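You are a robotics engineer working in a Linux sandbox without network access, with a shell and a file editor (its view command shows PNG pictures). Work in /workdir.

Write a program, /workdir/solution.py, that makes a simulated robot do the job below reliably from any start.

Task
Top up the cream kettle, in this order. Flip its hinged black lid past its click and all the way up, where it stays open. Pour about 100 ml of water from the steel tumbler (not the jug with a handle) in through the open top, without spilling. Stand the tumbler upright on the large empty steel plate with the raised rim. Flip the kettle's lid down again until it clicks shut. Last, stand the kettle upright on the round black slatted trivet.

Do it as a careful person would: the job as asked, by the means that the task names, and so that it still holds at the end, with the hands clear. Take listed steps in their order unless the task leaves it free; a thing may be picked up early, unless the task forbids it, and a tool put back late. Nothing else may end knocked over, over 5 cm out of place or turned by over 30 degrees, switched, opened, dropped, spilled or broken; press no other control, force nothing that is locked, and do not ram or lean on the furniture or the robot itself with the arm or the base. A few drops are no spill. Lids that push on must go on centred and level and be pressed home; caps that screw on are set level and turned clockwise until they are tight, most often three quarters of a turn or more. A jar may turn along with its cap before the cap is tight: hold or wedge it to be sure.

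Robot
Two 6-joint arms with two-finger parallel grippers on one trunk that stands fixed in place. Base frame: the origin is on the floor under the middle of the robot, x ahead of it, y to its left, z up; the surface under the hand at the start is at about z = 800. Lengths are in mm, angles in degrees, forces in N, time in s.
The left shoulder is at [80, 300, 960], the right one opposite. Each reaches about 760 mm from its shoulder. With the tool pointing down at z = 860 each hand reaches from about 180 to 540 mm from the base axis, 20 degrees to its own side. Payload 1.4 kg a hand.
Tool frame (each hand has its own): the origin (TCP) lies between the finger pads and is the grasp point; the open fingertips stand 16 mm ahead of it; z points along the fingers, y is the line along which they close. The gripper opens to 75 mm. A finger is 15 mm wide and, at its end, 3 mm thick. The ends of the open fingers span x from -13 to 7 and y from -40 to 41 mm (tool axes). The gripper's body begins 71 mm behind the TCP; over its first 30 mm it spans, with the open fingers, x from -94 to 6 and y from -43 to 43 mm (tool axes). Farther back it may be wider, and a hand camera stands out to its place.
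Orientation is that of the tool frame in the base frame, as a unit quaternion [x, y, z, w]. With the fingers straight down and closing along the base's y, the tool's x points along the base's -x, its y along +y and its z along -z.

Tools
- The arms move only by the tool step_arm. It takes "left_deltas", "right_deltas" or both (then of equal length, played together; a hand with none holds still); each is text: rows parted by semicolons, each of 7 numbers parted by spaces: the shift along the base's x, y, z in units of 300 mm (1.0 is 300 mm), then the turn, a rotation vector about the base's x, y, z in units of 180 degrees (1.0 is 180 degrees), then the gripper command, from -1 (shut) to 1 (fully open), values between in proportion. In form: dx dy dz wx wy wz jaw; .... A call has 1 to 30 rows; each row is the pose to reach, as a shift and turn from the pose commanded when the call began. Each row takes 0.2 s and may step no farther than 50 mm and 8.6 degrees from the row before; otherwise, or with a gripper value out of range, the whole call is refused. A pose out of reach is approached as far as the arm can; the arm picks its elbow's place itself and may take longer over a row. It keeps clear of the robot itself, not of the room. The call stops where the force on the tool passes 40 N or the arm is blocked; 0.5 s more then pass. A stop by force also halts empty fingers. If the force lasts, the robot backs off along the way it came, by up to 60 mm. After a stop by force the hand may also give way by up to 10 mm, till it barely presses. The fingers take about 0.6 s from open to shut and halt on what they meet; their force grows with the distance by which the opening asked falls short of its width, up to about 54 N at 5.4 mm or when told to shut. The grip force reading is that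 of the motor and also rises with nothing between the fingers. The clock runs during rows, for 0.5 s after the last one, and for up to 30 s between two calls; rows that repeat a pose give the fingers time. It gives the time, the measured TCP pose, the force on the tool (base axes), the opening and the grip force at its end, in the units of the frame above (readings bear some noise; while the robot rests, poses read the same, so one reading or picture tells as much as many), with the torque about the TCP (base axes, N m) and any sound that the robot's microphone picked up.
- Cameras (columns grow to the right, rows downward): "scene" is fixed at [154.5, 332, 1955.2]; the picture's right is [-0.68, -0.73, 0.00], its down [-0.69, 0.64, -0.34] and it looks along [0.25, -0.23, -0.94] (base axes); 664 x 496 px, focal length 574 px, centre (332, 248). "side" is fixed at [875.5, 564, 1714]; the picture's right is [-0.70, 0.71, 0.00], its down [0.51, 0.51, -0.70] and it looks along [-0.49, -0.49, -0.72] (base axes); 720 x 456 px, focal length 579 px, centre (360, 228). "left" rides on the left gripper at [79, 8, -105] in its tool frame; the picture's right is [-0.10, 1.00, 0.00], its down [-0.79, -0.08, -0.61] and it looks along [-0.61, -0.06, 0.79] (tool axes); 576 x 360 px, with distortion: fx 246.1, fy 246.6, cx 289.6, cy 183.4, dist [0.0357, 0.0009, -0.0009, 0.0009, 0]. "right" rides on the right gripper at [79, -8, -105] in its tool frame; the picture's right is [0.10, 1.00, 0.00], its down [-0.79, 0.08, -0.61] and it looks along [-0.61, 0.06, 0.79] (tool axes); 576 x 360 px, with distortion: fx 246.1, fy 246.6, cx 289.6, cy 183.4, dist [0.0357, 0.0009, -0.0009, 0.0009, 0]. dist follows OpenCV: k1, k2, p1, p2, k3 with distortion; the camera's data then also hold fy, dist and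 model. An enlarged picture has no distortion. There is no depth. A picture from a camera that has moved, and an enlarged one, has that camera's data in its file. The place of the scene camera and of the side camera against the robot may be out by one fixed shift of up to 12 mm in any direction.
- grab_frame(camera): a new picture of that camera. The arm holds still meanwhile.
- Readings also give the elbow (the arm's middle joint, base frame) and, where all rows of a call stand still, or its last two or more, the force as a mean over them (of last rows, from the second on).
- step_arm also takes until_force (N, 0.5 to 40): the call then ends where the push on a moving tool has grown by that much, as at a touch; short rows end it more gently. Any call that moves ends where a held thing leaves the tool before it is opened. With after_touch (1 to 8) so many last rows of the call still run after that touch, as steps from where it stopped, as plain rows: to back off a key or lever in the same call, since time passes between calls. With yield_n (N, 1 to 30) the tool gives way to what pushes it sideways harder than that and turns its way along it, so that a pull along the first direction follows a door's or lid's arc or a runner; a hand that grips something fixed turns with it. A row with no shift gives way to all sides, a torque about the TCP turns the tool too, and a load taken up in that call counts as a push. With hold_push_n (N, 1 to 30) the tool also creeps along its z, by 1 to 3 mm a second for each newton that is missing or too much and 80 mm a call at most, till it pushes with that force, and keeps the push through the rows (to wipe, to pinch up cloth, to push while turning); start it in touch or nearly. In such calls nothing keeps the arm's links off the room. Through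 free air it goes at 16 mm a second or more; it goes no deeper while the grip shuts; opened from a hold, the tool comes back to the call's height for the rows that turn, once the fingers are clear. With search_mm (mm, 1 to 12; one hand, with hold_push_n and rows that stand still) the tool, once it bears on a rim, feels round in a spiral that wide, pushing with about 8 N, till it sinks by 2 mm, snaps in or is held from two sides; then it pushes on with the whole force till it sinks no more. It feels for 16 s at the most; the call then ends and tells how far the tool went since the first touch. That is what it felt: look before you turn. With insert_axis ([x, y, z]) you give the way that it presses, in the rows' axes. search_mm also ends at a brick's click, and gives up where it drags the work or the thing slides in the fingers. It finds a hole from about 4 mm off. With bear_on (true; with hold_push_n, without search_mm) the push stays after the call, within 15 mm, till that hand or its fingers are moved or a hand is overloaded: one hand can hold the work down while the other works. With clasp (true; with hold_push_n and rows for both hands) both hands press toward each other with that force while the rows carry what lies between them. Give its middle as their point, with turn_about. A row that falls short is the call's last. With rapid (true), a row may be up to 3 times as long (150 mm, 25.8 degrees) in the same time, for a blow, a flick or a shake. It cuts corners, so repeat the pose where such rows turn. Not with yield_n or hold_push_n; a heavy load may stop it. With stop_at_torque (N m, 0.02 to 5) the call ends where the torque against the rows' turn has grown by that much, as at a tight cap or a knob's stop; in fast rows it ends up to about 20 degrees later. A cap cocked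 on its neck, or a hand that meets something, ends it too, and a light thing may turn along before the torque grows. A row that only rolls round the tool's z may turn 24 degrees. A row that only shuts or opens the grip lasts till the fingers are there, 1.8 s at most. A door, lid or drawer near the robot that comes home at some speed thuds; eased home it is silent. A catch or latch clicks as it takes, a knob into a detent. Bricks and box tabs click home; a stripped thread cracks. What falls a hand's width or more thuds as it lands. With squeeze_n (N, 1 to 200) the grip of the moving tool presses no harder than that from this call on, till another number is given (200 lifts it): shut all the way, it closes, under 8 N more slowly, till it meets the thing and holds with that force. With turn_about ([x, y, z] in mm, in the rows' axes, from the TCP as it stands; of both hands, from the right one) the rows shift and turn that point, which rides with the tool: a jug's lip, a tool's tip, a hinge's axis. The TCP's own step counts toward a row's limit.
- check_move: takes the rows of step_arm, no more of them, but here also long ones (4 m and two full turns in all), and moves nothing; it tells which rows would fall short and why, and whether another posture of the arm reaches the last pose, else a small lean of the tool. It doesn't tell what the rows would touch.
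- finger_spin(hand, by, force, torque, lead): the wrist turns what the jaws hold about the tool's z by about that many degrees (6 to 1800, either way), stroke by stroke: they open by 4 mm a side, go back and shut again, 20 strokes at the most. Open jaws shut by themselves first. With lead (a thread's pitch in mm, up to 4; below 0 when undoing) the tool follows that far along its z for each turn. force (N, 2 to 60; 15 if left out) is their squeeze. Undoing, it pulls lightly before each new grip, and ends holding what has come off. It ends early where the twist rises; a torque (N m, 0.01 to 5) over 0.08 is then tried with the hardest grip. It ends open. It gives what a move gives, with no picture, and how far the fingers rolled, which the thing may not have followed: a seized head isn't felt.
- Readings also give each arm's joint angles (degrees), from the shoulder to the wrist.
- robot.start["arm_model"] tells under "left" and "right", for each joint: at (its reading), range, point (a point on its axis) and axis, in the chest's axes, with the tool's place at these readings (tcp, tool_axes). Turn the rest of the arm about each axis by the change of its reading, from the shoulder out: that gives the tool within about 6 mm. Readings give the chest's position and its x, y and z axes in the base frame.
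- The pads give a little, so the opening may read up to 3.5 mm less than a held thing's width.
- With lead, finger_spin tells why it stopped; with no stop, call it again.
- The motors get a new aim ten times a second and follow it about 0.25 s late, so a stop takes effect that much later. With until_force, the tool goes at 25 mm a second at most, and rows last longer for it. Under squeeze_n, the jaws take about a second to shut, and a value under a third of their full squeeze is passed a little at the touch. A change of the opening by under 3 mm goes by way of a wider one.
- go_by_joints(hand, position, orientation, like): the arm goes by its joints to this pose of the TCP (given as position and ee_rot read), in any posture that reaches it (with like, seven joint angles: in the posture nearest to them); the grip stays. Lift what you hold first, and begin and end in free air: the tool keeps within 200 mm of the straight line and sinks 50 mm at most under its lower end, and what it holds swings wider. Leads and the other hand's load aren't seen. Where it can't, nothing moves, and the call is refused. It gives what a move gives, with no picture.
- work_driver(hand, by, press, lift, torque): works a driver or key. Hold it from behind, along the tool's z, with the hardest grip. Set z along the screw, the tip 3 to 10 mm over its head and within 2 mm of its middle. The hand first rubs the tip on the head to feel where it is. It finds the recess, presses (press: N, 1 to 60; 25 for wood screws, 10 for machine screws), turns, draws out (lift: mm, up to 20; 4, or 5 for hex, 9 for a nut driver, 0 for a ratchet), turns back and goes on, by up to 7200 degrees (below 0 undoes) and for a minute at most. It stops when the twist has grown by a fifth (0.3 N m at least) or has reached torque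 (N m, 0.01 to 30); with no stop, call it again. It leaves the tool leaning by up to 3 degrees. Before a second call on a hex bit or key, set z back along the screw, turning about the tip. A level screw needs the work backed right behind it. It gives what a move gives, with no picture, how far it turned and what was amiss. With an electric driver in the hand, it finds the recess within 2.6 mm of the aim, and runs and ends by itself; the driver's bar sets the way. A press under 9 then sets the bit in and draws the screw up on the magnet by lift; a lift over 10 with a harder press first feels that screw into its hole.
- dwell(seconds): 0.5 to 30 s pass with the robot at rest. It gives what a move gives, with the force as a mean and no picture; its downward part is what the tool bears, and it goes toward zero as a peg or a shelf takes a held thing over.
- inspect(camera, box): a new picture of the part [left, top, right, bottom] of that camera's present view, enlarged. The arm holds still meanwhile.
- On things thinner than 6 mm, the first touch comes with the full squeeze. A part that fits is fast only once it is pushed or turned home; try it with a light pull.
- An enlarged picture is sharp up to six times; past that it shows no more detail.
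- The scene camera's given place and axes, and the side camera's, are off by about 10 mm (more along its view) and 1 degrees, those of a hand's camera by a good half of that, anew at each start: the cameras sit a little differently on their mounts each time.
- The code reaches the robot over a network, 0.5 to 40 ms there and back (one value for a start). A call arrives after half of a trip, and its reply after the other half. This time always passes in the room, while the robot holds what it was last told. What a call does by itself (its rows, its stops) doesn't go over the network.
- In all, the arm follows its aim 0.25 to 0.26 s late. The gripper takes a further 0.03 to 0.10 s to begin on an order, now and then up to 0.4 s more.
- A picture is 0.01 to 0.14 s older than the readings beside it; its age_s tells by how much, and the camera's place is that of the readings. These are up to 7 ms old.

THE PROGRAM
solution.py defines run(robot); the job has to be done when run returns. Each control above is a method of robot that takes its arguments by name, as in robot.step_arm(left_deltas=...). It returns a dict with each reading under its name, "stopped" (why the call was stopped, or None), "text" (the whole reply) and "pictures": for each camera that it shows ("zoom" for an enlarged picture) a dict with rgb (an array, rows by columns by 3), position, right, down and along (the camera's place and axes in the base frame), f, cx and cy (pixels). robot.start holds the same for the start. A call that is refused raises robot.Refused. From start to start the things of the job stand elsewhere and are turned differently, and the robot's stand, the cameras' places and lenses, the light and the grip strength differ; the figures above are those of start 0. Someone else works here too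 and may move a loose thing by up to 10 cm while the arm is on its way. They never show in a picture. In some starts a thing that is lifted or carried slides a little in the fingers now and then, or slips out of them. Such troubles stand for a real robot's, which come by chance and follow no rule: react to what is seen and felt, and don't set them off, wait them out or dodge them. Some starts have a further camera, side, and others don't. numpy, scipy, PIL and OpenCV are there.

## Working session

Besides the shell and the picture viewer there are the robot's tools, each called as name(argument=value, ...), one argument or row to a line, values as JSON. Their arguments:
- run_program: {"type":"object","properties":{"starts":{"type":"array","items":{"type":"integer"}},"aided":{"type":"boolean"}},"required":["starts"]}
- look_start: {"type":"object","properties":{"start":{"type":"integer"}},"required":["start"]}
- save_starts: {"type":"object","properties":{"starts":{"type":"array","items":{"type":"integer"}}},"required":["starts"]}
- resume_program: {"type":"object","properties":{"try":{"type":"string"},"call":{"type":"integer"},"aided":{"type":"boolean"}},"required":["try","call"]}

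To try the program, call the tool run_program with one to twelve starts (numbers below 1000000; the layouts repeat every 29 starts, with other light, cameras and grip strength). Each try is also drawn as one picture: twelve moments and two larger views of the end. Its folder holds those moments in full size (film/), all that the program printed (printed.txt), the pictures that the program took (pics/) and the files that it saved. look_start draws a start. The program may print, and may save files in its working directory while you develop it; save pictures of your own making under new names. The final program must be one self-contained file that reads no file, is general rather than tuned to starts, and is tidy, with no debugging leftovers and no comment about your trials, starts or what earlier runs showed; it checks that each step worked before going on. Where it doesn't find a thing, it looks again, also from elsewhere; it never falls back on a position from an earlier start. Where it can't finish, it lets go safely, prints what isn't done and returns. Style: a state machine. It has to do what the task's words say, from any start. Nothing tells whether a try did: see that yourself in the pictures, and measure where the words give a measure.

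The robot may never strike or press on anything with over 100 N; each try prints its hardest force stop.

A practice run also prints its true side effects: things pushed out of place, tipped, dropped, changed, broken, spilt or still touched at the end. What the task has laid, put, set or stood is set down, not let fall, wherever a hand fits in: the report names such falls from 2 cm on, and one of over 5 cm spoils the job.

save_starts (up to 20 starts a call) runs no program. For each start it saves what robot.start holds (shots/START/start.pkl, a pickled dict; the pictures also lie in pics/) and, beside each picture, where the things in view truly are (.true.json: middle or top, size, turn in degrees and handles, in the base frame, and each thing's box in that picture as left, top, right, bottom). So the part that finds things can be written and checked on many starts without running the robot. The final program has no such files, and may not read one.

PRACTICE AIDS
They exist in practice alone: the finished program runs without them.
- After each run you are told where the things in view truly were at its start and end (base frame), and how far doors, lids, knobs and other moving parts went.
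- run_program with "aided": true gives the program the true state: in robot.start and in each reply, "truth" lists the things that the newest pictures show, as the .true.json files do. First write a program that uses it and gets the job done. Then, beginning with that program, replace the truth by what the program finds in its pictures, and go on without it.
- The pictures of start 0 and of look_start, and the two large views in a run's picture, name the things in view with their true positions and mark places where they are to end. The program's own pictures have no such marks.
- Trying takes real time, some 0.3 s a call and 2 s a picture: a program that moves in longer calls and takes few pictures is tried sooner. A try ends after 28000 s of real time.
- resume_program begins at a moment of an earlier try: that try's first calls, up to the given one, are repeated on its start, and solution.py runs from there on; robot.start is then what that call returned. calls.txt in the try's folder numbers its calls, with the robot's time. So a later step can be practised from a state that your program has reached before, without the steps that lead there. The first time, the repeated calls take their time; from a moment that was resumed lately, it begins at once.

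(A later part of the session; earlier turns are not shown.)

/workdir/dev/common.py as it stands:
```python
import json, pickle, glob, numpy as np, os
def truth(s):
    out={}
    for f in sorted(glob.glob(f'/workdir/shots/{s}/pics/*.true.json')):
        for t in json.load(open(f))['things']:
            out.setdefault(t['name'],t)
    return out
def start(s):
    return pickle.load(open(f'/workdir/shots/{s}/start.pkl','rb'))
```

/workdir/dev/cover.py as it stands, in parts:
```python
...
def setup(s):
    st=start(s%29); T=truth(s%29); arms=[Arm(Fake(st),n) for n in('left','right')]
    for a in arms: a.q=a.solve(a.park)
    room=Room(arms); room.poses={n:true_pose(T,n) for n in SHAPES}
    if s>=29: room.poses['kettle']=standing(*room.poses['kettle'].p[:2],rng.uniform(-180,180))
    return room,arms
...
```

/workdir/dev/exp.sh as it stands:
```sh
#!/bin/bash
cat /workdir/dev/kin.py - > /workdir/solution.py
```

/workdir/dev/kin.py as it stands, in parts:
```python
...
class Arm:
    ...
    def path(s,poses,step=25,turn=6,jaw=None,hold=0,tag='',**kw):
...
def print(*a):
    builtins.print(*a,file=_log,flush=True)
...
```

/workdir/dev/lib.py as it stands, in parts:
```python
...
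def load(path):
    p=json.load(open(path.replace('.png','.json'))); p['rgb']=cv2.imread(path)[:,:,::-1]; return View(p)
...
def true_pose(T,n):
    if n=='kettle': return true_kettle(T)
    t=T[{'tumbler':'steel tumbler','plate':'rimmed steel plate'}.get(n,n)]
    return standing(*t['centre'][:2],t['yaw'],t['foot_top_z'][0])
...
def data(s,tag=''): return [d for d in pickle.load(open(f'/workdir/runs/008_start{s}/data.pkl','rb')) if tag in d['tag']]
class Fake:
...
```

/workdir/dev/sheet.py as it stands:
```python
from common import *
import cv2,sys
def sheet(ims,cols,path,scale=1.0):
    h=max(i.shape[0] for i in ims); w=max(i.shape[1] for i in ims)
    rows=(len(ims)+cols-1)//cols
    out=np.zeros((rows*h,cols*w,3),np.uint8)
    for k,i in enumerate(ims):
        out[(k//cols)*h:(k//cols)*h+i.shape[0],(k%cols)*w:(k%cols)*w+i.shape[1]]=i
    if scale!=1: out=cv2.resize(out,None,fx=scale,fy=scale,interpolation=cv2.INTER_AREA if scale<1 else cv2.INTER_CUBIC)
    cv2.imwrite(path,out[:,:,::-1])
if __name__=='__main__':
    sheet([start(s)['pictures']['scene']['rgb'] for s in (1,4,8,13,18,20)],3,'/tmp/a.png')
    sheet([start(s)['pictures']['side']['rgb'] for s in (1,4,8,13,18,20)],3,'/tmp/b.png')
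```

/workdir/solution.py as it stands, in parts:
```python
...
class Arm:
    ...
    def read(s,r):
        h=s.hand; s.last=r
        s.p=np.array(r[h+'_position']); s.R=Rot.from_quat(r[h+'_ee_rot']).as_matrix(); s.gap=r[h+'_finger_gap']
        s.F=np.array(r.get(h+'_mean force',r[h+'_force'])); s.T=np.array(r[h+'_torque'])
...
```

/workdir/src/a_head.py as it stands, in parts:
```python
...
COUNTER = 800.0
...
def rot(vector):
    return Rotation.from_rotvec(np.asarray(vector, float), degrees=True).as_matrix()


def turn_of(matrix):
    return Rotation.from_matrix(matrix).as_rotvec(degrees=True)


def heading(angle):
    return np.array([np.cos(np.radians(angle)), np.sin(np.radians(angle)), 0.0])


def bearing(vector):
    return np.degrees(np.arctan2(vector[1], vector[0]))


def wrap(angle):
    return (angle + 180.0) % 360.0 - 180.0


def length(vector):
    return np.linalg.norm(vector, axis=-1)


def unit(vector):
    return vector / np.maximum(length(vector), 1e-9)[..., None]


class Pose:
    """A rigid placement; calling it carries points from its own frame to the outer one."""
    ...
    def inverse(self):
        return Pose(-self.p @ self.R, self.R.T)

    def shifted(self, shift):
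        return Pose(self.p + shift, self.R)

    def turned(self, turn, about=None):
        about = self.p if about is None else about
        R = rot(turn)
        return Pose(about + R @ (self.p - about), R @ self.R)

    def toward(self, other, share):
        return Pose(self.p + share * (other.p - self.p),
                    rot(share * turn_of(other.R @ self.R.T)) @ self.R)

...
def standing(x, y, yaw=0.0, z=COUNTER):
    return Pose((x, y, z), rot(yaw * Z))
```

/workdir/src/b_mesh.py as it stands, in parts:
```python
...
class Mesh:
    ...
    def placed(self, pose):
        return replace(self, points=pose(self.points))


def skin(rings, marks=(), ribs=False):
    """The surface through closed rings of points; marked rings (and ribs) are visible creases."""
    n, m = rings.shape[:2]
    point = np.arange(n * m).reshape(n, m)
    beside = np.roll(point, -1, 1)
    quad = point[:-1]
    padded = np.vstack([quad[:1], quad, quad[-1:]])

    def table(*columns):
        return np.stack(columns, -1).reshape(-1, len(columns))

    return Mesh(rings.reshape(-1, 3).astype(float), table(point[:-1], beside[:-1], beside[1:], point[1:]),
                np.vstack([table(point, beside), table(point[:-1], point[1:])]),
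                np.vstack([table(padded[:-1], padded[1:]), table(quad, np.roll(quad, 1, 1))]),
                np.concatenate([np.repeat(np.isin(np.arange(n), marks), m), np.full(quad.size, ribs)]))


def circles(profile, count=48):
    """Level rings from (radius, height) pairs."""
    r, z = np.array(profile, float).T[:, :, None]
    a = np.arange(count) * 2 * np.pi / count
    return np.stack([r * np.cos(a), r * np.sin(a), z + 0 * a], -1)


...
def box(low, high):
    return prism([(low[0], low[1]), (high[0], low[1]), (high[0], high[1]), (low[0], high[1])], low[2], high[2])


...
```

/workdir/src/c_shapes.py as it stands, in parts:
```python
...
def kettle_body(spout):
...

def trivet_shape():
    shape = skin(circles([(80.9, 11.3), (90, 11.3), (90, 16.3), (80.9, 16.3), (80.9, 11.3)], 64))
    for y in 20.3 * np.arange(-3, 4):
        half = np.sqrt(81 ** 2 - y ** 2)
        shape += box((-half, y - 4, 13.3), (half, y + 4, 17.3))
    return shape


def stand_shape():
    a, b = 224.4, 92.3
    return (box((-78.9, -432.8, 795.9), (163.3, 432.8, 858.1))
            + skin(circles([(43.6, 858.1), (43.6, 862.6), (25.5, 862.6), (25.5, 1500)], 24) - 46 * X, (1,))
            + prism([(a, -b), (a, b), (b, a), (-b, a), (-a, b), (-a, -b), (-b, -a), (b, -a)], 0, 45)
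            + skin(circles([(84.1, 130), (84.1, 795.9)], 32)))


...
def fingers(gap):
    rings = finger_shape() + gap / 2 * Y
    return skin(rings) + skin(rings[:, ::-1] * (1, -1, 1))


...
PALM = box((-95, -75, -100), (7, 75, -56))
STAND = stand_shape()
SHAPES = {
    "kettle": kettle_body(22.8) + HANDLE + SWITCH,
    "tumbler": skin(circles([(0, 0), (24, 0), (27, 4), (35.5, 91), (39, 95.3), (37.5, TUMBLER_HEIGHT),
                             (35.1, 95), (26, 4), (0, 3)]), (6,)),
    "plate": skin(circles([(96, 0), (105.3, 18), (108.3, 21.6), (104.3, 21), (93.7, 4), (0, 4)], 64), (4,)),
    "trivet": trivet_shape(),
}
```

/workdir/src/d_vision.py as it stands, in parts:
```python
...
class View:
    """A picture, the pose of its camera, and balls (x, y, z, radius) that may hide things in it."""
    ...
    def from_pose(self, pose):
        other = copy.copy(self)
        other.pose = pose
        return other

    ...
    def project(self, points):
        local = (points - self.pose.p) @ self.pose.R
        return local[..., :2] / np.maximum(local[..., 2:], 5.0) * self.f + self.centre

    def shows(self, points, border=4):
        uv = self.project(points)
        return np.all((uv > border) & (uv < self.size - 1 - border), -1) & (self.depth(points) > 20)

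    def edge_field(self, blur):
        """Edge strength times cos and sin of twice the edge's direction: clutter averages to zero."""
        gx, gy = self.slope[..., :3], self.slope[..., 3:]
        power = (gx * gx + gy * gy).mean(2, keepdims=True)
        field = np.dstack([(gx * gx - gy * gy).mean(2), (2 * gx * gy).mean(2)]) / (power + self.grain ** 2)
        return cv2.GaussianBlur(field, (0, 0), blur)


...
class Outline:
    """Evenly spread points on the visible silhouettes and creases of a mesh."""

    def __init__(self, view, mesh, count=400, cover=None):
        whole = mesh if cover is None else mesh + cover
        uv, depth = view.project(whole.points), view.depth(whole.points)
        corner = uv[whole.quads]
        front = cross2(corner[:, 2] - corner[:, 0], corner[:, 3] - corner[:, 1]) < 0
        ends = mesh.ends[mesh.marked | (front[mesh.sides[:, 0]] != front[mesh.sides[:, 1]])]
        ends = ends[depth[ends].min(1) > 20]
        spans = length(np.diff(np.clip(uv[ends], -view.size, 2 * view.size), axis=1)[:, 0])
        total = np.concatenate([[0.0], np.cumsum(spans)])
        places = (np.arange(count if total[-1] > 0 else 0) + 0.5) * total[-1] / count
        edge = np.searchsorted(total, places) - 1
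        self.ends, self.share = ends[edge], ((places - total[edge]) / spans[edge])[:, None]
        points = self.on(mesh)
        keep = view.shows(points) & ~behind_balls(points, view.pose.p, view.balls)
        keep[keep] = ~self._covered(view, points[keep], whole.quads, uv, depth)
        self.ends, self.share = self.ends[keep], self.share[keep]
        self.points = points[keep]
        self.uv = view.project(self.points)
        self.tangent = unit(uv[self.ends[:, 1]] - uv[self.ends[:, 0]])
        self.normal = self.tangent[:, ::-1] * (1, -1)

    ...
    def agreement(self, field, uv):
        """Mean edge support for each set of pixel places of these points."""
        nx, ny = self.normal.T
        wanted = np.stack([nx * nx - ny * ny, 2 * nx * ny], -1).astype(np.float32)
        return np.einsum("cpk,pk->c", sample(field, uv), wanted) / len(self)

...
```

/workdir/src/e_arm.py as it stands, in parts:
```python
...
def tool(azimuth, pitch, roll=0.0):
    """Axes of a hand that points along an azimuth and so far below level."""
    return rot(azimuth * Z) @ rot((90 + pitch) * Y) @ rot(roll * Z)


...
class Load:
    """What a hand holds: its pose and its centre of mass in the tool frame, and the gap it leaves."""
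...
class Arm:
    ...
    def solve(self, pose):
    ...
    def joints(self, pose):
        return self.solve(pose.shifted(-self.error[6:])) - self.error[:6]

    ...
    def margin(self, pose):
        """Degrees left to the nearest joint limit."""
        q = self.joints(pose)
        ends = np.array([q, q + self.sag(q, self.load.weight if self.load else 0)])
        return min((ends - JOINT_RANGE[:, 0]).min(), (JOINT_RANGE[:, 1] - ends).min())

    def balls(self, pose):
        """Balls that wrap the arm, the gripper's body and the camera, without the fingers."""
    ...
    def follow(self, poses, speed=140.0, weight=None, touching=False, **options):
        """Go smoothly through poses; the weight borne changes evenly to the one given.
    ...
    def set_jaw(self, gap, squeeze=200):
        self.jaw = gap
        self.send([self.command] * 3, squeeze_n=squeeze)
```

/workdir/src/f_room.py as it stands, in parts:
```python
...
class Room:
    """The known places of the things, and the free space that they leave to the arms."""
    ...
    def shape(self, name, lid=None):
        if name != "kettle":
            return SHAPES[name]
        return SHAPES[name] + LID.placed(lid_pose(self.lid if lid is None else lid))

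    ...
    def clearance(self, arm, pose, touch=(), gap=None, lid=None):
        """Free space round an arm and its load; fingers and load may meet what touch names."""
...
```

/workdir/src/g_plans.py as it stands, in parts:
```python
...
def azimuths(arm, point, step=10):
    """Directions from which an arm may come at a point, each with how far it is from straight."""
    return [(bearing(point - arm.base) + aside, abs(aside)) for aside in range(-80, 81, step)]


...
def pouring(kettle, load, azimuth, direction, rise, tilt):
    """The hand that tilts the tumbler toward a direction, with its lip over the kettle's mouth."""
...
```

```bash
cd /workdir/dev && cat > /tmp/t.py <<'E'
import sys; sys.path.insert(0,'/workdir/dev')
from cover import *
def grips():
    yield 'side30',Pose(48*Z,tool(0,30)),(-105,-90,-75,-60,60,75,90,105)
    for p in (35,50):
        yield f'pinL{p}',Pose((-8,34,92),tool(0,p)),(-135,-120,-105,-90,-75,-60,-45,-30,0,-150,180)
        yield f'pinR{p}',Pose((-8,-34,92),tool(0,p)),(135,120,105,90,75,60,45,30,0,150,180)
for s in map(int,sys.argv[1:]):
    room,arms=setup(s); room.lid=82; K=room.poses['kettle']; a=arms[0]; out=''
    for nm,g,ways in grips():
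        h=g.inverse(); a.load=Load('tumbler',h,h(40*Z),68,2.2); a.gap=68 if nm[0]=='s' else 4; R=[]
        for (az,_),way,rise in product(azimuths(a,K.p),ways,(25,60)):
            P=[pouring(K,a.load,az,az+way,rise,t) for t in (40,55,72)]
            m=min(a.margin(p) for p in P)
            if m>0: R.append((round(m),round(min(room.clearance(a,p) for p in P)),round(az),way,rise))
        out+=f' {nm} {max(R,key=lambda r:min(r[0],r[1],25)-r[4]/10) if R else None}'.replace(', ',',')
    print(s,round(K.yaw),round(length((K.p-a.base)[:2])),out)
E
(python3 /tmp/t.py 0 1 2 3 5 6 8 4 > /tmp/c1 2>&1 & python3 /tmp/t.py 9 10 12 14 20 26 27 17 > /tmp/c2 2>&1; wait; cat /tmp/c1 /tmp/c2)
```

```text
0 -173 555  side30 (11,3,-106,-105,25) pinL35 (6,13,-96,-120,60) pinR35 (13,1,-76,120,25) pinL50 (7,11,-96,-150,25) pinR50 (13,1,-76,135,25)
1 -90 679  side30 (3,4,-34,-105,25) pinL35 (14,21,-24,-135,25) pinR35 (5,1,-74,150,25) pinL50 None pinR50 None
2 -169 535  side30 (13,12,-110,-90,25) pinL35 (18,19,-100,-120,60) pinR35 (10,1,-80,120,25) pinL50 (16,17,-90,-150,60) pinR50 (9,1,-80,135,25)
3 -172 537  side30 (21,3,-97,-105,25) pinL35 (8,13,-47,-75,60) pinR35 (10,1,-67,120,25) pinL50 (5,2,-87,-150,25) pinR50 (10,1,-67,135,25)
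5 172 650  side30 (9,-22,-71,-105,25) pinL35 (6,-17,-71,180,25) pinR35 (4,1,-91,150,60) pinL50 (14,-22,-41,180,25) pinR50 (2,-17,-61,150,25)
6 -90 609  side30 (19,21,-53,-75,25) pinL35 (24,23,-53,-105,25) pinR35 (6,1,-73,135,25) pinL50 (22,17,-33,-135,25) pinR50 (11,1,-73,150,25)
8 72 606  side30 (4,8,9,90,25) pinL35 (9,1,-41,-90,25) pinR35 (11,13,-1,135,25) pinL50 (24,1,-41,-135,25) pinR50 (17,4,-11,150,25)
4 8 556  side30 (27,23,-8,60,25) pinL35 (5,2,-8,-90,25) pinR35 (33,26,-18,90,25) pinL50 (1,1,-98,-120,25) pinR50 (26,16,-48,135,25)
9 107 566  side30 (2,4,31,105,25) pinL35 (6,1,-39,-75,25) pinR35 (11,3,-49,90,60) pinL50 (23,1,-9,-135,25) pinR50 (1,2,11,150,60)
10 -90 652  side30 (11,12,-41,-90,25) pinL35 (18,21,-41,-120,25) pinR35 (13,2,-71,135,25) pinL50 (5,6,-31,-150,25) pinR50 (5,0,-41,150,25)
12 142 574  side30 (7,-15,-21,60,60) pinL35 (6,3,-71,-90,60) pinR35 (12,3,-21,90,60) pinL50 (4,-17,-91,180,25) pinR50 (11,-14,-81,135,25)
14 100 576  side30 (17,3,23,105,25) pinL35 (3,1,-47,-75,25) pinR35 (9,10,13,135,60) pinL50 (27,1,-17,-135,25) pinR50 (11,1,13,150,25)
20 102 684  side30 None pinL35 (6,-15,-22,-135,25) pinR35 (10,-20,-32,180,25) pinL50 None pinR50 None
26 180 531  side30 (23,3,-104,-105,25) pinL35 (11,13,-54,-75,60) pinR35 (9,1,-74,120,25) pinL50 (6,11,-94,-150,60) pinR50 (5,1,-74,120,25)
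27 84 620  side30 (3,4,9,105,25) pinL35 (31,1,-21,-120,25) pinR35 (9,9,-11,150,60) pinL50 (3,1,-1,-150,25) pinR50 (7,-7,-11,150,25)
17 26 567  side30 (34,27,-6,90,60) pinL35 (6,1,-86,-90,25) pinR35 (41,25,-16,105,25) pinL50 (15,1,-86,-135,25) pinR50 (16,16,-46,150,25)
```

```bash
cd /workdir && python3 - <<'E'
p='/workdir/src/d_vision.py'; s=open(p).read()
s=s.replace("def __init__(self, view, mesh, count=400, cover=None):","def __init__(self, view, mesh, count=400, cover=None, border=4):")
s=s.replace("keep = view.shows(points) &","keep = view.shows(points, border) &")
s+='''def aim_error(view, mesh, cover, pixels):
    """The turn of a camera that best slides an outline onto the edges in its picture."""
    line = Outline(view, mesh, 500, cover)
    if len(line) < 20:
        return np.zeros(3)
    shifts = grid(pixels, pixels / 24)[:, :2]
    best = shifts[line.agreement(view.edge_field(max(pixels / 24, 1.0)), line.uv + shifts[:, None]).argmax()]
    seen, expected = (unit(view.pose.R @ np.append((line.uv.mean(0) + shift - view.centre) / view.f, 1))
                      for shift in (best, 0))
    return np.degrees(np.cross(seen, expected))


'''
open(p,'w').write(s)
p='/workdir/src/a_head.py'; s=open(p).read()
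s=s.replace('''    def toward(self''','''    def nudged(self, change):
        return self.shifted(change[:3]).turned(change[3:6])

    def toward(self''')
s+='''def grid(half, step):
    """Level shifts that fill a square."""
    ticks = np.arange(-half, half + step / 2, step)
    return np.array([(x, y, 0.0) for x in ticks for y in ticks])


'''
open(p,'w').write(s)
p='/workdir/src/b_mesh.py'; s=open(p).read()
s=s.replace('''def skin(rings''','''def joined(meshes):
    meshes = list(meshes)
    return sum(meshes[1:], meshes[0]) if meshes else None


def skin(rings''')
open(p,'w').write(s)
E
cat > src/h_search.py <<'E'
# ---------------------------------------------------------------- finding things

ROUND_PART = {**SHAPES, "kettle": kettle_body(0.0) + skin(circles([(0, 200), (58, 200), (0, 210)])),
              "trivet": TRIVET_RING}
YAWS = {"kettle": range(0, 360, 8), "trivet": range(0, 180, 6), "tumbler": [0], "plate": [0]}


def peaks(view, field, shape, count):
    """The places on the counter, within the arms' reach, where a round shape agrees best with the edges."""
    places, scores, shifts = [], [], grid(57, 3)
    for x, y in product(range(380, 750, 117), range(-470, 600, 117)):
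        line = Outline(view, shape.placed(standing(x, y)), 160, border=-1000)
        if len(line) > 25:
            places.append(shifts + (x, y, COUNTER))
            scores.append(line.agreement(field, view.project(line.points + shifts[:, None])))
    if not places:
        return
    places, scores = np.vstack(places), np.concatenate(scores)
    for _ in range(count):
        best = places[scores.argmax()]
        scores[length(places - best) < 25] = -1
        yield best


def candidates(view, name, shape, cover=None):
    """Likely poses of a thing in a wide picture, the best first, each with its score."""
    field, shifts, found = view.edge_field(1.0), grid(8, 2), []
    for place in peaks(view, field, ROUND_PART[name], 5):
        tries = []
        for yaw in YAWS[name]:
            pose = Pose(place, rot(yaw * Z))
            line = Outline(view, shape.placed(pose), 400, cover)
            if len(line) > 40:
                scores = line.agreement(field, view.project(line.points + shifts[:, None]))
                tries.append((scores.max(), pose.shifted(shifts[scores.argmax()])))
        found += sorted(tries, key=lambda one: -one[0])[:1]
    return sorted(found, key=lambda one: -one[0])


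E
python3 - <<'E'
p='/workdir/src/c_shapes.py'; s=open(p).read()
a=s.index("def trivet_shape"); b=s.index("def stand_shape")
s=s[:a]+'''def trivet_slat(y):
    half = np.sqrt(81 ** 2 - y ** 2)
    return box((-half, y - 4, 13.3), (half, y + 4, 17.3))


'''+s[b:]
s=s.replace('"trivet": trivet_shape(),','"trivet": TRIVET_RING + joined(trivet_slat(20.3 * k) for k in range(-3, 4)),')
s=s.replace('STAND = stand_shape()','STAND = stand_shape()\nTRIVET_RING = skin(circles([(80.9, 11.3), (90, 11.3), (90, 16.3), (80.9, 16.3), (80.9, 11.3)], 64))')
open(p,'w').write(s)
E
cat > dev/prelude.py <<'E'
import pickle as _pickle, time as _time
np.set_printoptions(precision=1, suppress=True, linewidth=200)
_LOG = open("log.txt", "w")
_STATE = dict(n=0, truth={}, time=0, rec=[])
_NAMES = {"tumbler": "steel tumbler", "plate": "rimmed steel plate"}
def note(*a):
    print(f"[{_STATE['n']} {_STATE['time']:.0f}s]", *[round(float(x), 2) if isinstance(x, (float, np.floating)) else x for x in a], file=_LOG, flush=True)
def note_move(arm, r):
    extra = {k: v for k, v in r.items() if k.split('_', 1)[-1] not in ('position', 'ee_rot', 'force', 'mean force', 'torque', 'finger_gap', 'gripper_force', 'joint angles', 'elbow') and not k.startswith('chest') and 'joints allow' not in k and k not in ('text', 'truth', 'pictures', 'time') and v is not None}
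    p = arm.pose
    note("   mv", arm.name[0], p.p, "e", p.p - arm.aim.p, turn_of(p.R @ arm.aim.R.T), "F", np.array(r[arm.name + "_force"]), "gap", arm.gap, "w", arm.load.weight if arm.load else "", *(["!!", extra] if extra else []))
    w = arm.load.weight if arm.load else 0
    _pickle.dump((arm.name, arm.solve(arm.command), arm.q, arm.joints(arm.aim), arm.lean, arm.sag(arm.q, 1.0) if arm.load else np.zeros(6), w), open("moves.pkl", "ab"))
def _true(name):
    T = _STATE["truth"]
    if _NAMES.get(name, name) not in T: return None
    t = T[_NAMES.get(name, name)]
    if name == "kettle" and "kettle lid" in T:
        l = T["kettle lid"]; yaw = t["yaw"]
        c = np.mean([np.array(p) - q * heading(yaw) for p, q in ((l["pivot"], 58.5), (t["handles"][0], 122), (t["centre"], 28))], 0)
        return np.array([c[0], c[1], t["foot_top_z"][0], yaw, t["tilt"], l["now"]])
    return np.array([*t["centre"][:2], t["foot_top_z"][0], t["yaw"], t["tilt"]])
def note_pose(tag, name, pose, *a):
    note(tag, name, np.array([*pose.p, pose.yaw, pose.tilt]), *a, "TRUE", _true(name))
class _Robot:
    def __init__(s, r):
        s._r = r; s.start = r.start; s.Refused = r.Refused; s._keep("start", {}, r.start)
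    def _keep(s, n, kw, r):
        if r.get("truth"):
            t = r["truth"]; _STATE["truth"].update({x["name"]: x for x in (t["things"] if isinstance(t, dict) else t)})
        _STATE["time"] = r.get("time", _STATE["time"])
        _pickle.dump((_STATE["n"], n, kw, {k: v for k, v in r.items() if k != "pictures"}), open("replies.pkl", "ab"))
    def __getattr__(s, n):
        def f(**kw):
            _STATE["n"] += 1; r = getattr(s._r, n)(**kw); s._keep(n, kw, r); return r
        return f
def note_fit(tag, terms):
    for k, (v, m, c) in enumerate(terms):
        im = (255 * (v.rgb / 255.) ** 0.7).astype(np.uint8)
        for u, w in Outline(v, m, 700, c).uv: im[int(round(w)), int(round(u))] = (0, 255, 0)
        cv2.imwrite(f"f{_STATE['n']:03d}_{tag}{k}.jpg", im[:, :, ::-1], [cv2.IMWRITE_JPEG_QUALITY, 92])
_run = run
def run(robot):
    t = _time.process_time()
    try: _run(_Robot(robot))
    finally: note("END cpu", _time.process_time() - t)
E
cat > dev/build.sh <<'E'
#!/bin/bash
# build.sh          : practice build with logging
# build.sh final    : the tidy program
# build.sh FILE     : practice build with FILE's run()
cd /workdir
if [ "$1" = final ]; then cat src/*.py | grep -v '#D$' > solution.py
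else cat src/*.py $1 dev/prelude.py > solution.py; fi
python3 -m py_compile solution.py && rm -rf __pycache__ && wc -l solution.py
E
chmod +x dev/build.sh
cat > /tmp/x.py <<'E'
def run(robot):
    import pickle
    arms=[Arm(robot,n) for n in ("left","right")]
    for a in arms:
        a.follow([a.pose.shifted(110*Z), a.park], speed=180)
    out=[]
    def keep(tag,r,a=None): out.append(dict(tag=tag,pic=list(r['pictures'].values())[0],q=a and a.q,reading=a and (a.reading.p,a.reading.R),gap=a and a.gap,truth=dict(_STATE['truth'])))
    keep('scene',robot.grab_frame(camera='scene')); v=View(out[0]['pic'])
    r=aim_error(v,STAND,None,30); v=v.from_pose(v.pose.turned(r))
    for n in SHAPES:
        t=_true(n); uv=v.project(SHAPES[n].placed(standing(t[0],t[1],t[3])).points)
        keep('scene:'+n,robot.inspect(camera='scene',box=[int(x) for x in (*np.maximum(uv.min(0)-14,0),*np.minimum(uv.max(0)+14,v.size))]))
    K=_true('kettle')[:3]; Tm=Pose(_true('tumbler')[:3])
    for a in arms:
        for g in (20,75):
            a.set_jaw(g); keep(a.name+':fingers',robot.inspect(camera=a.name,box=[96,120,480,360]),a)
        az=bearing(K-a.base)
        for da,dn,roll,z in ((-30,35,50,1080),(0,62,0,1070),(22,50,-45,1080)):
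            P=Pose(K-230*heading(az+da*a.side)+(z-800)*Z,tool(az+da*a.side,dn,roll*a.side))
            note('margin',a.margin(P))
            if a.margin(P)<2: continue
            a.follow([P],speed=180); keep(a.name+':view',robot.inspect(camera=a.name,box=[0,0,576,360]) if dn==62 else robot.grab_frame(camera=a.name),a)
        a.follow([a.park],speed=180)
    pickle.dump(out,open('data.pkl','wb'))
E
dev/build.sh /tmp/x.py
```

```text
974 solution.py
```

run_program(
  starts=[1,8],
  aided=true,
)

```text
start 1: the program ran to its end; ended at 45 s after 29 calls; force stops 0; side effects: none; picture: runs/009_start1/film.png
truly, at the start (base frame, mm): kettle lid middle [621.0, -83.0, 999.0], turned to -0.0 degrees (shut 0.0, open 82.0); steel tumbler middle [572.0, 65.0, 848.0], turned 28.0 degrees; kettle middle [620.0, -111.0, 898.0], turned -90.0 degrees; rimmed steel plate middle [543.0, 335.0, 811.0], turned 174.0 degrees; trivet middle [580.0, -310.0, 809.0], turned -90.0 degrees; kettle switch middle [523.0, -135.0, 822.0], turned to -0.0 degrees (shut 0.0, open 14.0); kitchen scale tare button middle [729.0, -370.0, 819.0], slid to -0.0 (shut 0.0, open 2.0); spoon middle [732.0, 245.0, 809.0], turned -88.0 degrees; noodle saucepan middle [799.0, 332.0, 846.0], turned -87.0 degrees; kitchen scale middle [815.0, -315.0, 809.0], turned -90.0 degrees; school tiffin box lid middle [785.0, 75.0, 852.0], turned -90.0 degrees
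truly, at the end (base frame, mm): kettle lid middle [621.0, -83.0, 999.0], turned to -0.0 degrees (shut 0.0, open 82.0); steel tumbler middle [572.0, 65.0, 848.0], turned 28.0 degrees; kettle middle [620.0, -111.0, 898.0], turned -90.0 degrees; rimmed steel plate middle [543.0, 335.0, 811.0], turned 174.0 degrees; trivet middle [580.0, -310.0, 809.0], turned -90.0 degrees; kettle switch middle [523.0, -135.0, 822.0], turned to -0.0 degrees (shut 0.0, open 14.0)
truly, parts that move: kettle lid turns from 0 (shut) to 82 (open) degrees: -0 at the start, -0 to -0 on the way, -0 at the end; kettle switch turns from 0 (shut) to 14 (open) degrees: -0 at the start, -0 to -0 on the way, -0 at the end; kitchen scale tare button slides from 0 (shut) to 2 (open) mm: -0 at the start, -0 to -0 on the way, -0 at the end

start 8: the program ran to its end; ended at 45 s after 29 calls; force stops 0; side effects: none; picture: runs/009_start8/film.png
truly, at the start (base frame, mm): kettle lid middle [515.0, -101.0, 999.0], turned to -0.0 degrees (shut 0.0, open 82.0); steel tumbler middle [520.0, 111.0, 848.0], turned -91.0 degrees; kettle middle [524.0, -74.0, 898.0], turned 72.0 degrees; rimmed steel plate middle [467.0, 322.0, 811.0], turned 0.0 degrees; trivet middle [470.0, -345.0, 809.0], turned -5.0 degrees; kitchen scale tare button middle [679.0, -370.0, 819.0], slid to -0.0 (shut 0.0, open 2.0); spoon middle [682.0, 245.0, 809.0], turned -88.0 degrees; kettle switch middle [623.0, -80.0, 822.0], turned to -0.0 degrees (shut 0.0, open 14.0); noodle saucepan middle [749.0, 332.0, 846.0], turned -87.0 degrees; kitchen scale middle [765.0, -315.0, 809.0], turned -90.0 degrees; school tiffin box lid middle [735.0, 75.0, 852.0], turned -90.0 degrees; school tiffin box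 middle [735.0, 75.0, 828.0], turned -90.0 degrees; checked dish cloth middle [764.0, -107.0, 802.0], its own corners [[660.0, -5.0, 804.0], [662.0, -211.0, 801.0], [869.0, -207.0, 801.0], [865.0, -5.0, 801.0]], 100% lying open; fork middle [798.0, 215.0, 811.0], turned -90.0 degrees
truly, at the end (base frame, mm): kettle lid middle [515.0, -101.0, 999.0], turned to -0.0 degrees (shut 0.0, open 82.0); steel tumbler middle [520.0, 111.0, 848.0], turned -91.0 degrees; kettle middle [524.0, -74.0, 898.0], turned 72.0 degrees; rimmed steel plate middle [467.0, 322.0, 811.0], turned 0.0 degrees; trivet middle [470.0, -345.0, 809.0], turned -5.0 degrees
truly, parts that move: kettle lid turns from 0 (shut) to 82 (open) degrees: -0 at the start, -0 to -0 on the way, -0 at the end; kitchen scale tare button slides from 0 (shut) to 2 (open) mm: -0 at the start, -0 to -0 on the way, -0 at the end; kettle switch turns from 0 (shut) to 14 (open) degrees: -0 at the start, -0 to -0 on the way, -0 at the end
```

```bash
cd /workdir && cut -c1-170 runs/009_start1/log.txt | head -14 && cd dev && python3 - <<'E'
from lib import *
D=pickle.load(open('../runs/009_start1/data.pkl','rb'))
print([(d['tag'],d['pic']['rgb'].shape[:2]) for d in D])
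sheet([cv2.resize(d['pic']['rgb'],None,fx=400/d['pic']['rgb'].shape[1],fy=400/d['pic']['rgb'].shape[1],interpolation=cv2.INTER_AREA)[:300] for d in D if 'view' in d['tag']],3,'/tmp/a.png')
E
```

```text
[1 4s]    mv l [ 243.8  299.7 1079.9] e [-1.2 -0.3 -0.1] [-0.3  0.2  0. ] F [0.3 0.5 2.6] gap 75.1 w 
[2 7s]    mv r [ 243.7 -301.3 1081.2] e [-1.3 -1.3  1.2] [ 0.1 -0.3 -0.6] F [0.3 1.9 1.7] gap 75.1 w 
[8 9s]    mv l [ 244.2  300.  1080.3] e [-0.8 -0.   0.3] [-0.3 -0.1  0. ] F [-0.2  0.2  1.2] gap 20.0 w 
[10 11s]    mv l [ 244.2  299.8 1080.3] e [-0.8 -0.2  0.3] [-0.2 -0.1  0.1] F [0.  0.5 0.8] gap 75.1 w 
[11 11s] margin 31.59
[12 16s]    mv l [ 520.9  125.  1081.1] e [0.3 0.8 1.1] [-0.1 -0.3  0.4] F [-5.1  0.9 -2.5] gap 75.1 w 
[13 16s] margin 13.1
[14 20s]    mv l [ 429.2   46.5 1070.5] e [-1.  -0.2  0.5] [-0.4 -0.3 -0.6] F [1.3 0.2 1. ] gap 75.1 w 
[15 20s] margin 28.03
[16 24s]    mv l [ 396.   -32.8 1072.5] e [ 0.7  1.1 -7.5] [ 0.3  1.2 -0.1] F [-1.5  2.7 -2.6] gap 75.1 w 
[18 27s]    mv l [ 245.   297.4 1087.1] e [ 0.  -2.6  7.1] [-0.8 -0.8 -0.4] F [ 0.7 -2.7  2.3] gap 75.1 w 
[19 29s]    mv r [ 243.6 -301.5 1080.6] e [-1.4 -1.5  0.6] [ 0.2 -0.2 -0.4] F [-0.9  0.5 -0.4] gap 19.7 w 
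[21 30s]    mv r [ 243.6 -301.  1080.6] e [-1.4 -1.   0.6] [ 0.2 -0.2 -0.3] F [-0.4 -0.7 -0.3] gap 75.1 w 
[22 30s] margin 26.04
[('scene', (496, 664)), ('scene:kettle', (496, 664)), ('scene:tumbler', (496, 664)), ('scene:plate', (496, 664)), ('scene:trivet', (496, 664)), ('left:fingers', (358, 576)), ('left:fingers', (358, 576)), ('left:view', (360, 576)), ('left:view', (358, 576)), ('left:view', (360, 576)), ('right:fingers', (358, 576)), ('right:fingers', (358, 576)), ('right:view', (360, 576)), ('right:view', (358, 576)), ('right:view', (360, 576))]
```

View /tmp/a.png

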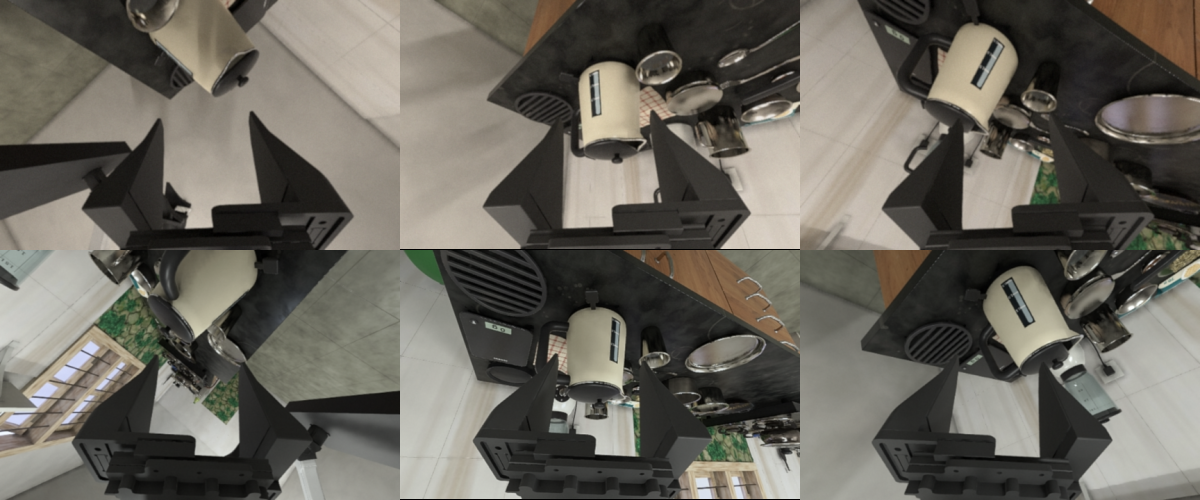

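```bash
cd /workdir/dev && cat > t_search.py <<'E'
from lib import *
for s in range(int(sys.argv[1]),int(sys.argv[2])):
    st=start(s); T=truth(s); arms=[Arm(Fake(st),n) for n in('left','right')]; room=Room(arms); t0=time.time()
    v=View(st['pictures']['scene'],np.vstack([a.balls(a.pose) for a in arms]))
    x,sc=fit(lambda c:[(v.from_pose(v.pose.nudged(c)),STAND,None)],np.r_[0,0,0,aim_error(v,STAND,None,24)],[3,3,3,.6,.6,.6],(12,8,5,3),np.zeros(6),800); v=v.from_pose(v.pose.nudged(x))
    out='%d %.2f'%(s,sc[0]); cov=[(fingers(75)+PALM).placed(a.pose) for a in arms]
    for n in SHAPES:
        c=candidates(v,n,room.shape(n),joined(cov)); t=true_pose(T,n); e=[length(p.p-t.p) for _,p in c]; k=int(np.argmin(e))
        out+=' | %s %s e%2.0f %.2f/%.2f'%(n[:2],k if e[k]<30 else 'X',e[k],c[k][0],max([0]+[q[0] for i,q in enumerate(c) if i!=k]))
        if n=='kettle': out+=' y%d'%wrap(c[k][1].yaw-t.yaw); cov.append(room.shape(n).placed(c[k][1]))
    print(out,'%.0fs'%(time.time()-t0))
E
export OMP_NUM_THREADS=1; (python3 t_search.py 0 15 > /tmp/c1 2>&1 & python3 t_search.py 15 29 > /tmp/c2 2>&1; wait; cat /tmp/c1 /tmp/c2)
```

```text
0 0.78 | ke 0 e10 0.51/0.33 y-2 | tu 0 e 5 0.64/0.44 | pl 0 e 7 0.63/0.47 | tr 0 e10 0.70/0.25 5s
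1 0.77 | ke 0 e 2 0.57/0.53 y2 | tu 0 e 1 0.68/0.37 | pl 0 e 1 0.73/0.45 | tr 0 e 3 0.75/0.38 5s
2 0.85 | ke 0 e 1 0.58/0.30 y1 | tu 0 e 2 0.65/0.53 | pl 0 e 1 0.60/0.50 | tr 0 e 4 0.74/0.20 5s
3 0.83 | ke 0 e 5 0.54/0.37 y3 | tu 0 e 2 0.76/0.61 | pl 0 e 4 0.76/0.50 | tr 0 e 3 0.70/0.16 4s
4 0.72 | ke 0 e 4 0.64/0.36 y0 | tu 0 e 8 0.77/0.48 | pl 2 e 7 0.44/0.71 | tr 0 e 8 0.72/0.32 4s
5 0.81 | ke 0 e 6 0.59/0.31 y3 | tu 0 e 4 0.66/0.40 | pl 0 e 4 0.70/0.41 | tr 0 e 2 0.70/0.44 4s
6 0.73 | ke 0 e 5 0.63/0.37 y2 | tu 0 e 4 0.67/0.42 | pl 0 e 4 0.75/0.42 | tr 0 e 3 0.60/0.46 5s
7 0.86 | ke 0 e 1 0.58/0.34 y3 | tu 0 e 2 0.64/0.46 | pl 0 e 4 0.70/0.42 | tr 0 e 4 0.72/0.36 5s
8 0.87 | ke 0 e 1 0.62/0.36 y0 | tu 0 e 3 0.65/0.47 | pl 0 e 1 0.72/0.48 | tr 0 e 2 0.64/0.34 4s
9 0.76 | ke 0 e 4 0.52/0.41 y-2 | tu 0 e 2 0.71/0.00 | pl 0 e 1 0.70/0.45 | tr 0 e 1 0.65/0.18 5s
10 0.87 | ke 0 e 2 0.61/0.36 y2 | tu 0 e 2 0.67/0.32 | pl 0 e 2 0.70/0.41 | tr 0 e 2 0.70/0.28 5s
11 0.87 | ke 0 e 3 0.57/0.35 y1 | tu 0 e 1 0.72/0.46 | pl 0 e 1 0.70/0.38 | tr 0 e 0 0.74/0.17 5s
12 0.81 | ke 0 e 5 0.59/0.30 y1 | tu 0 e 5 0.64/0.45 | pl 0 e 6 0.60/0.44 | tr 0 e 2 0.67/0.46 5s
13 0.89 | ke 0 e 4 0.63/0.36 y0 | tu 0 e 1 0.70/0.28 | pl 0 e 4 0.70/0.48 | tr 0 e 4 0.73/0.59 5s
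14 0.76 | ke 0 e 4 0.51/0.40 y-3 | tu 0 e 3 0.65/0.46 | pl 0 e 1 0.73/0.48 | tr 0 e 2 0.66/0.27 5s
15 0.89 | ke 0 e 2 0.56/0.31 y-1 | tu 0 e 3 0.69/0.37 | pl 0 e 0 0.72/0.47 | tr 0 e 2 0.73/0.61 5s
16 0.78 | ke 0 e 2 0.60/0.37 y-1 | tu 0 e 3 0.65/0.34 | pl 0 e 4 0.67/0.45 | tr 0 e 4 0.69/0.29 5s
17 0.77 | ke 0 e 3 0.62/0.40 y-2 | tu 0 e 7 0.67/0.36 | pl 0 e 7 0.70/0.44 | tr 0 e 9 0.74/0.11 5s
18 0.85 | ke 0 e 1 0.61/0.39 y0 | tu 1 e 2 0.59/0.64 | pl 0 e 2 0.70/0.45 | tr 0 e 1 0.76/0.19 5s
19 0.75 | ke 0 e 3 0.59/0.49 y-1 | tu 0 e 2 0.59/0.00 | pl 0 e 0 0.69/0.50 | tr 0 e 3 0.72/0.64 5s
20 0.82 | ke 0 e 2 0.61/0.32 y1 | tu 1 e 2 0.67/0.86 | pl 0 e 5 0.62/0.43 | tr 0 e 2 0.78/0.19 5s
21 0.63 | ke 0 e 9 0.54/0.40 y-4 | tu 0 e12 0.81/0.37 | pl 1 e 5 0.47/0.69 | tr 0 e13 0.71/0.40 5s
22 0.87 | ke 0 e 3 0.57/0.34 y2 | tu 0 e 1 0.73/0.40 | pl 0 e 1 0.66/0.40 | tr 0 e 3 0.74/0.37 4s
23 0.65 | ke 0 e 6 0.57/0.36 y1 | tu 0 e 9 0.72/0.42 | pl 2 e 9 0.43/0.69 | tr 0 e12 0.75/0.36 4s
24 0.85 | ke 0 e 5 0.58/0.40 y2 | tu 0 e 8 0.77/0.45 | pl 0 e 9 0.62/0.56 | tr 0 e 6 0.74/0.38 5s
25 0.89 | ke 0 e 1 0.52/0.40 y4 | tu 1 e 3 0.73/0.77 | pl 0 e 3 0.70/0.45 | tr 0 e 4 0.75/0.52 5s
26 0.83 | ke 0 e 2 0.50/0.41 y-3 | tu 0 e 3 0.67/0.59 | pl 0 e 0 0.69/0.45 | tr 0 e 2 0.74/0.59 4s
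27 0.84 | ke 0 e 4 0.57/0.38 y-3 | tu 0 e 1 0.66/0.54 | pl 0 e 1 0.70/0.43 | tr 0 e 0 0.73/0.43 5s
28 0.88 | ke 0 e 2 0.56/0.33 y4 | tu 0 e 1 0.70/0.39 | pl 0 e 1 0.64/0.41 | tr X e81 0.44/0.52 5s
```

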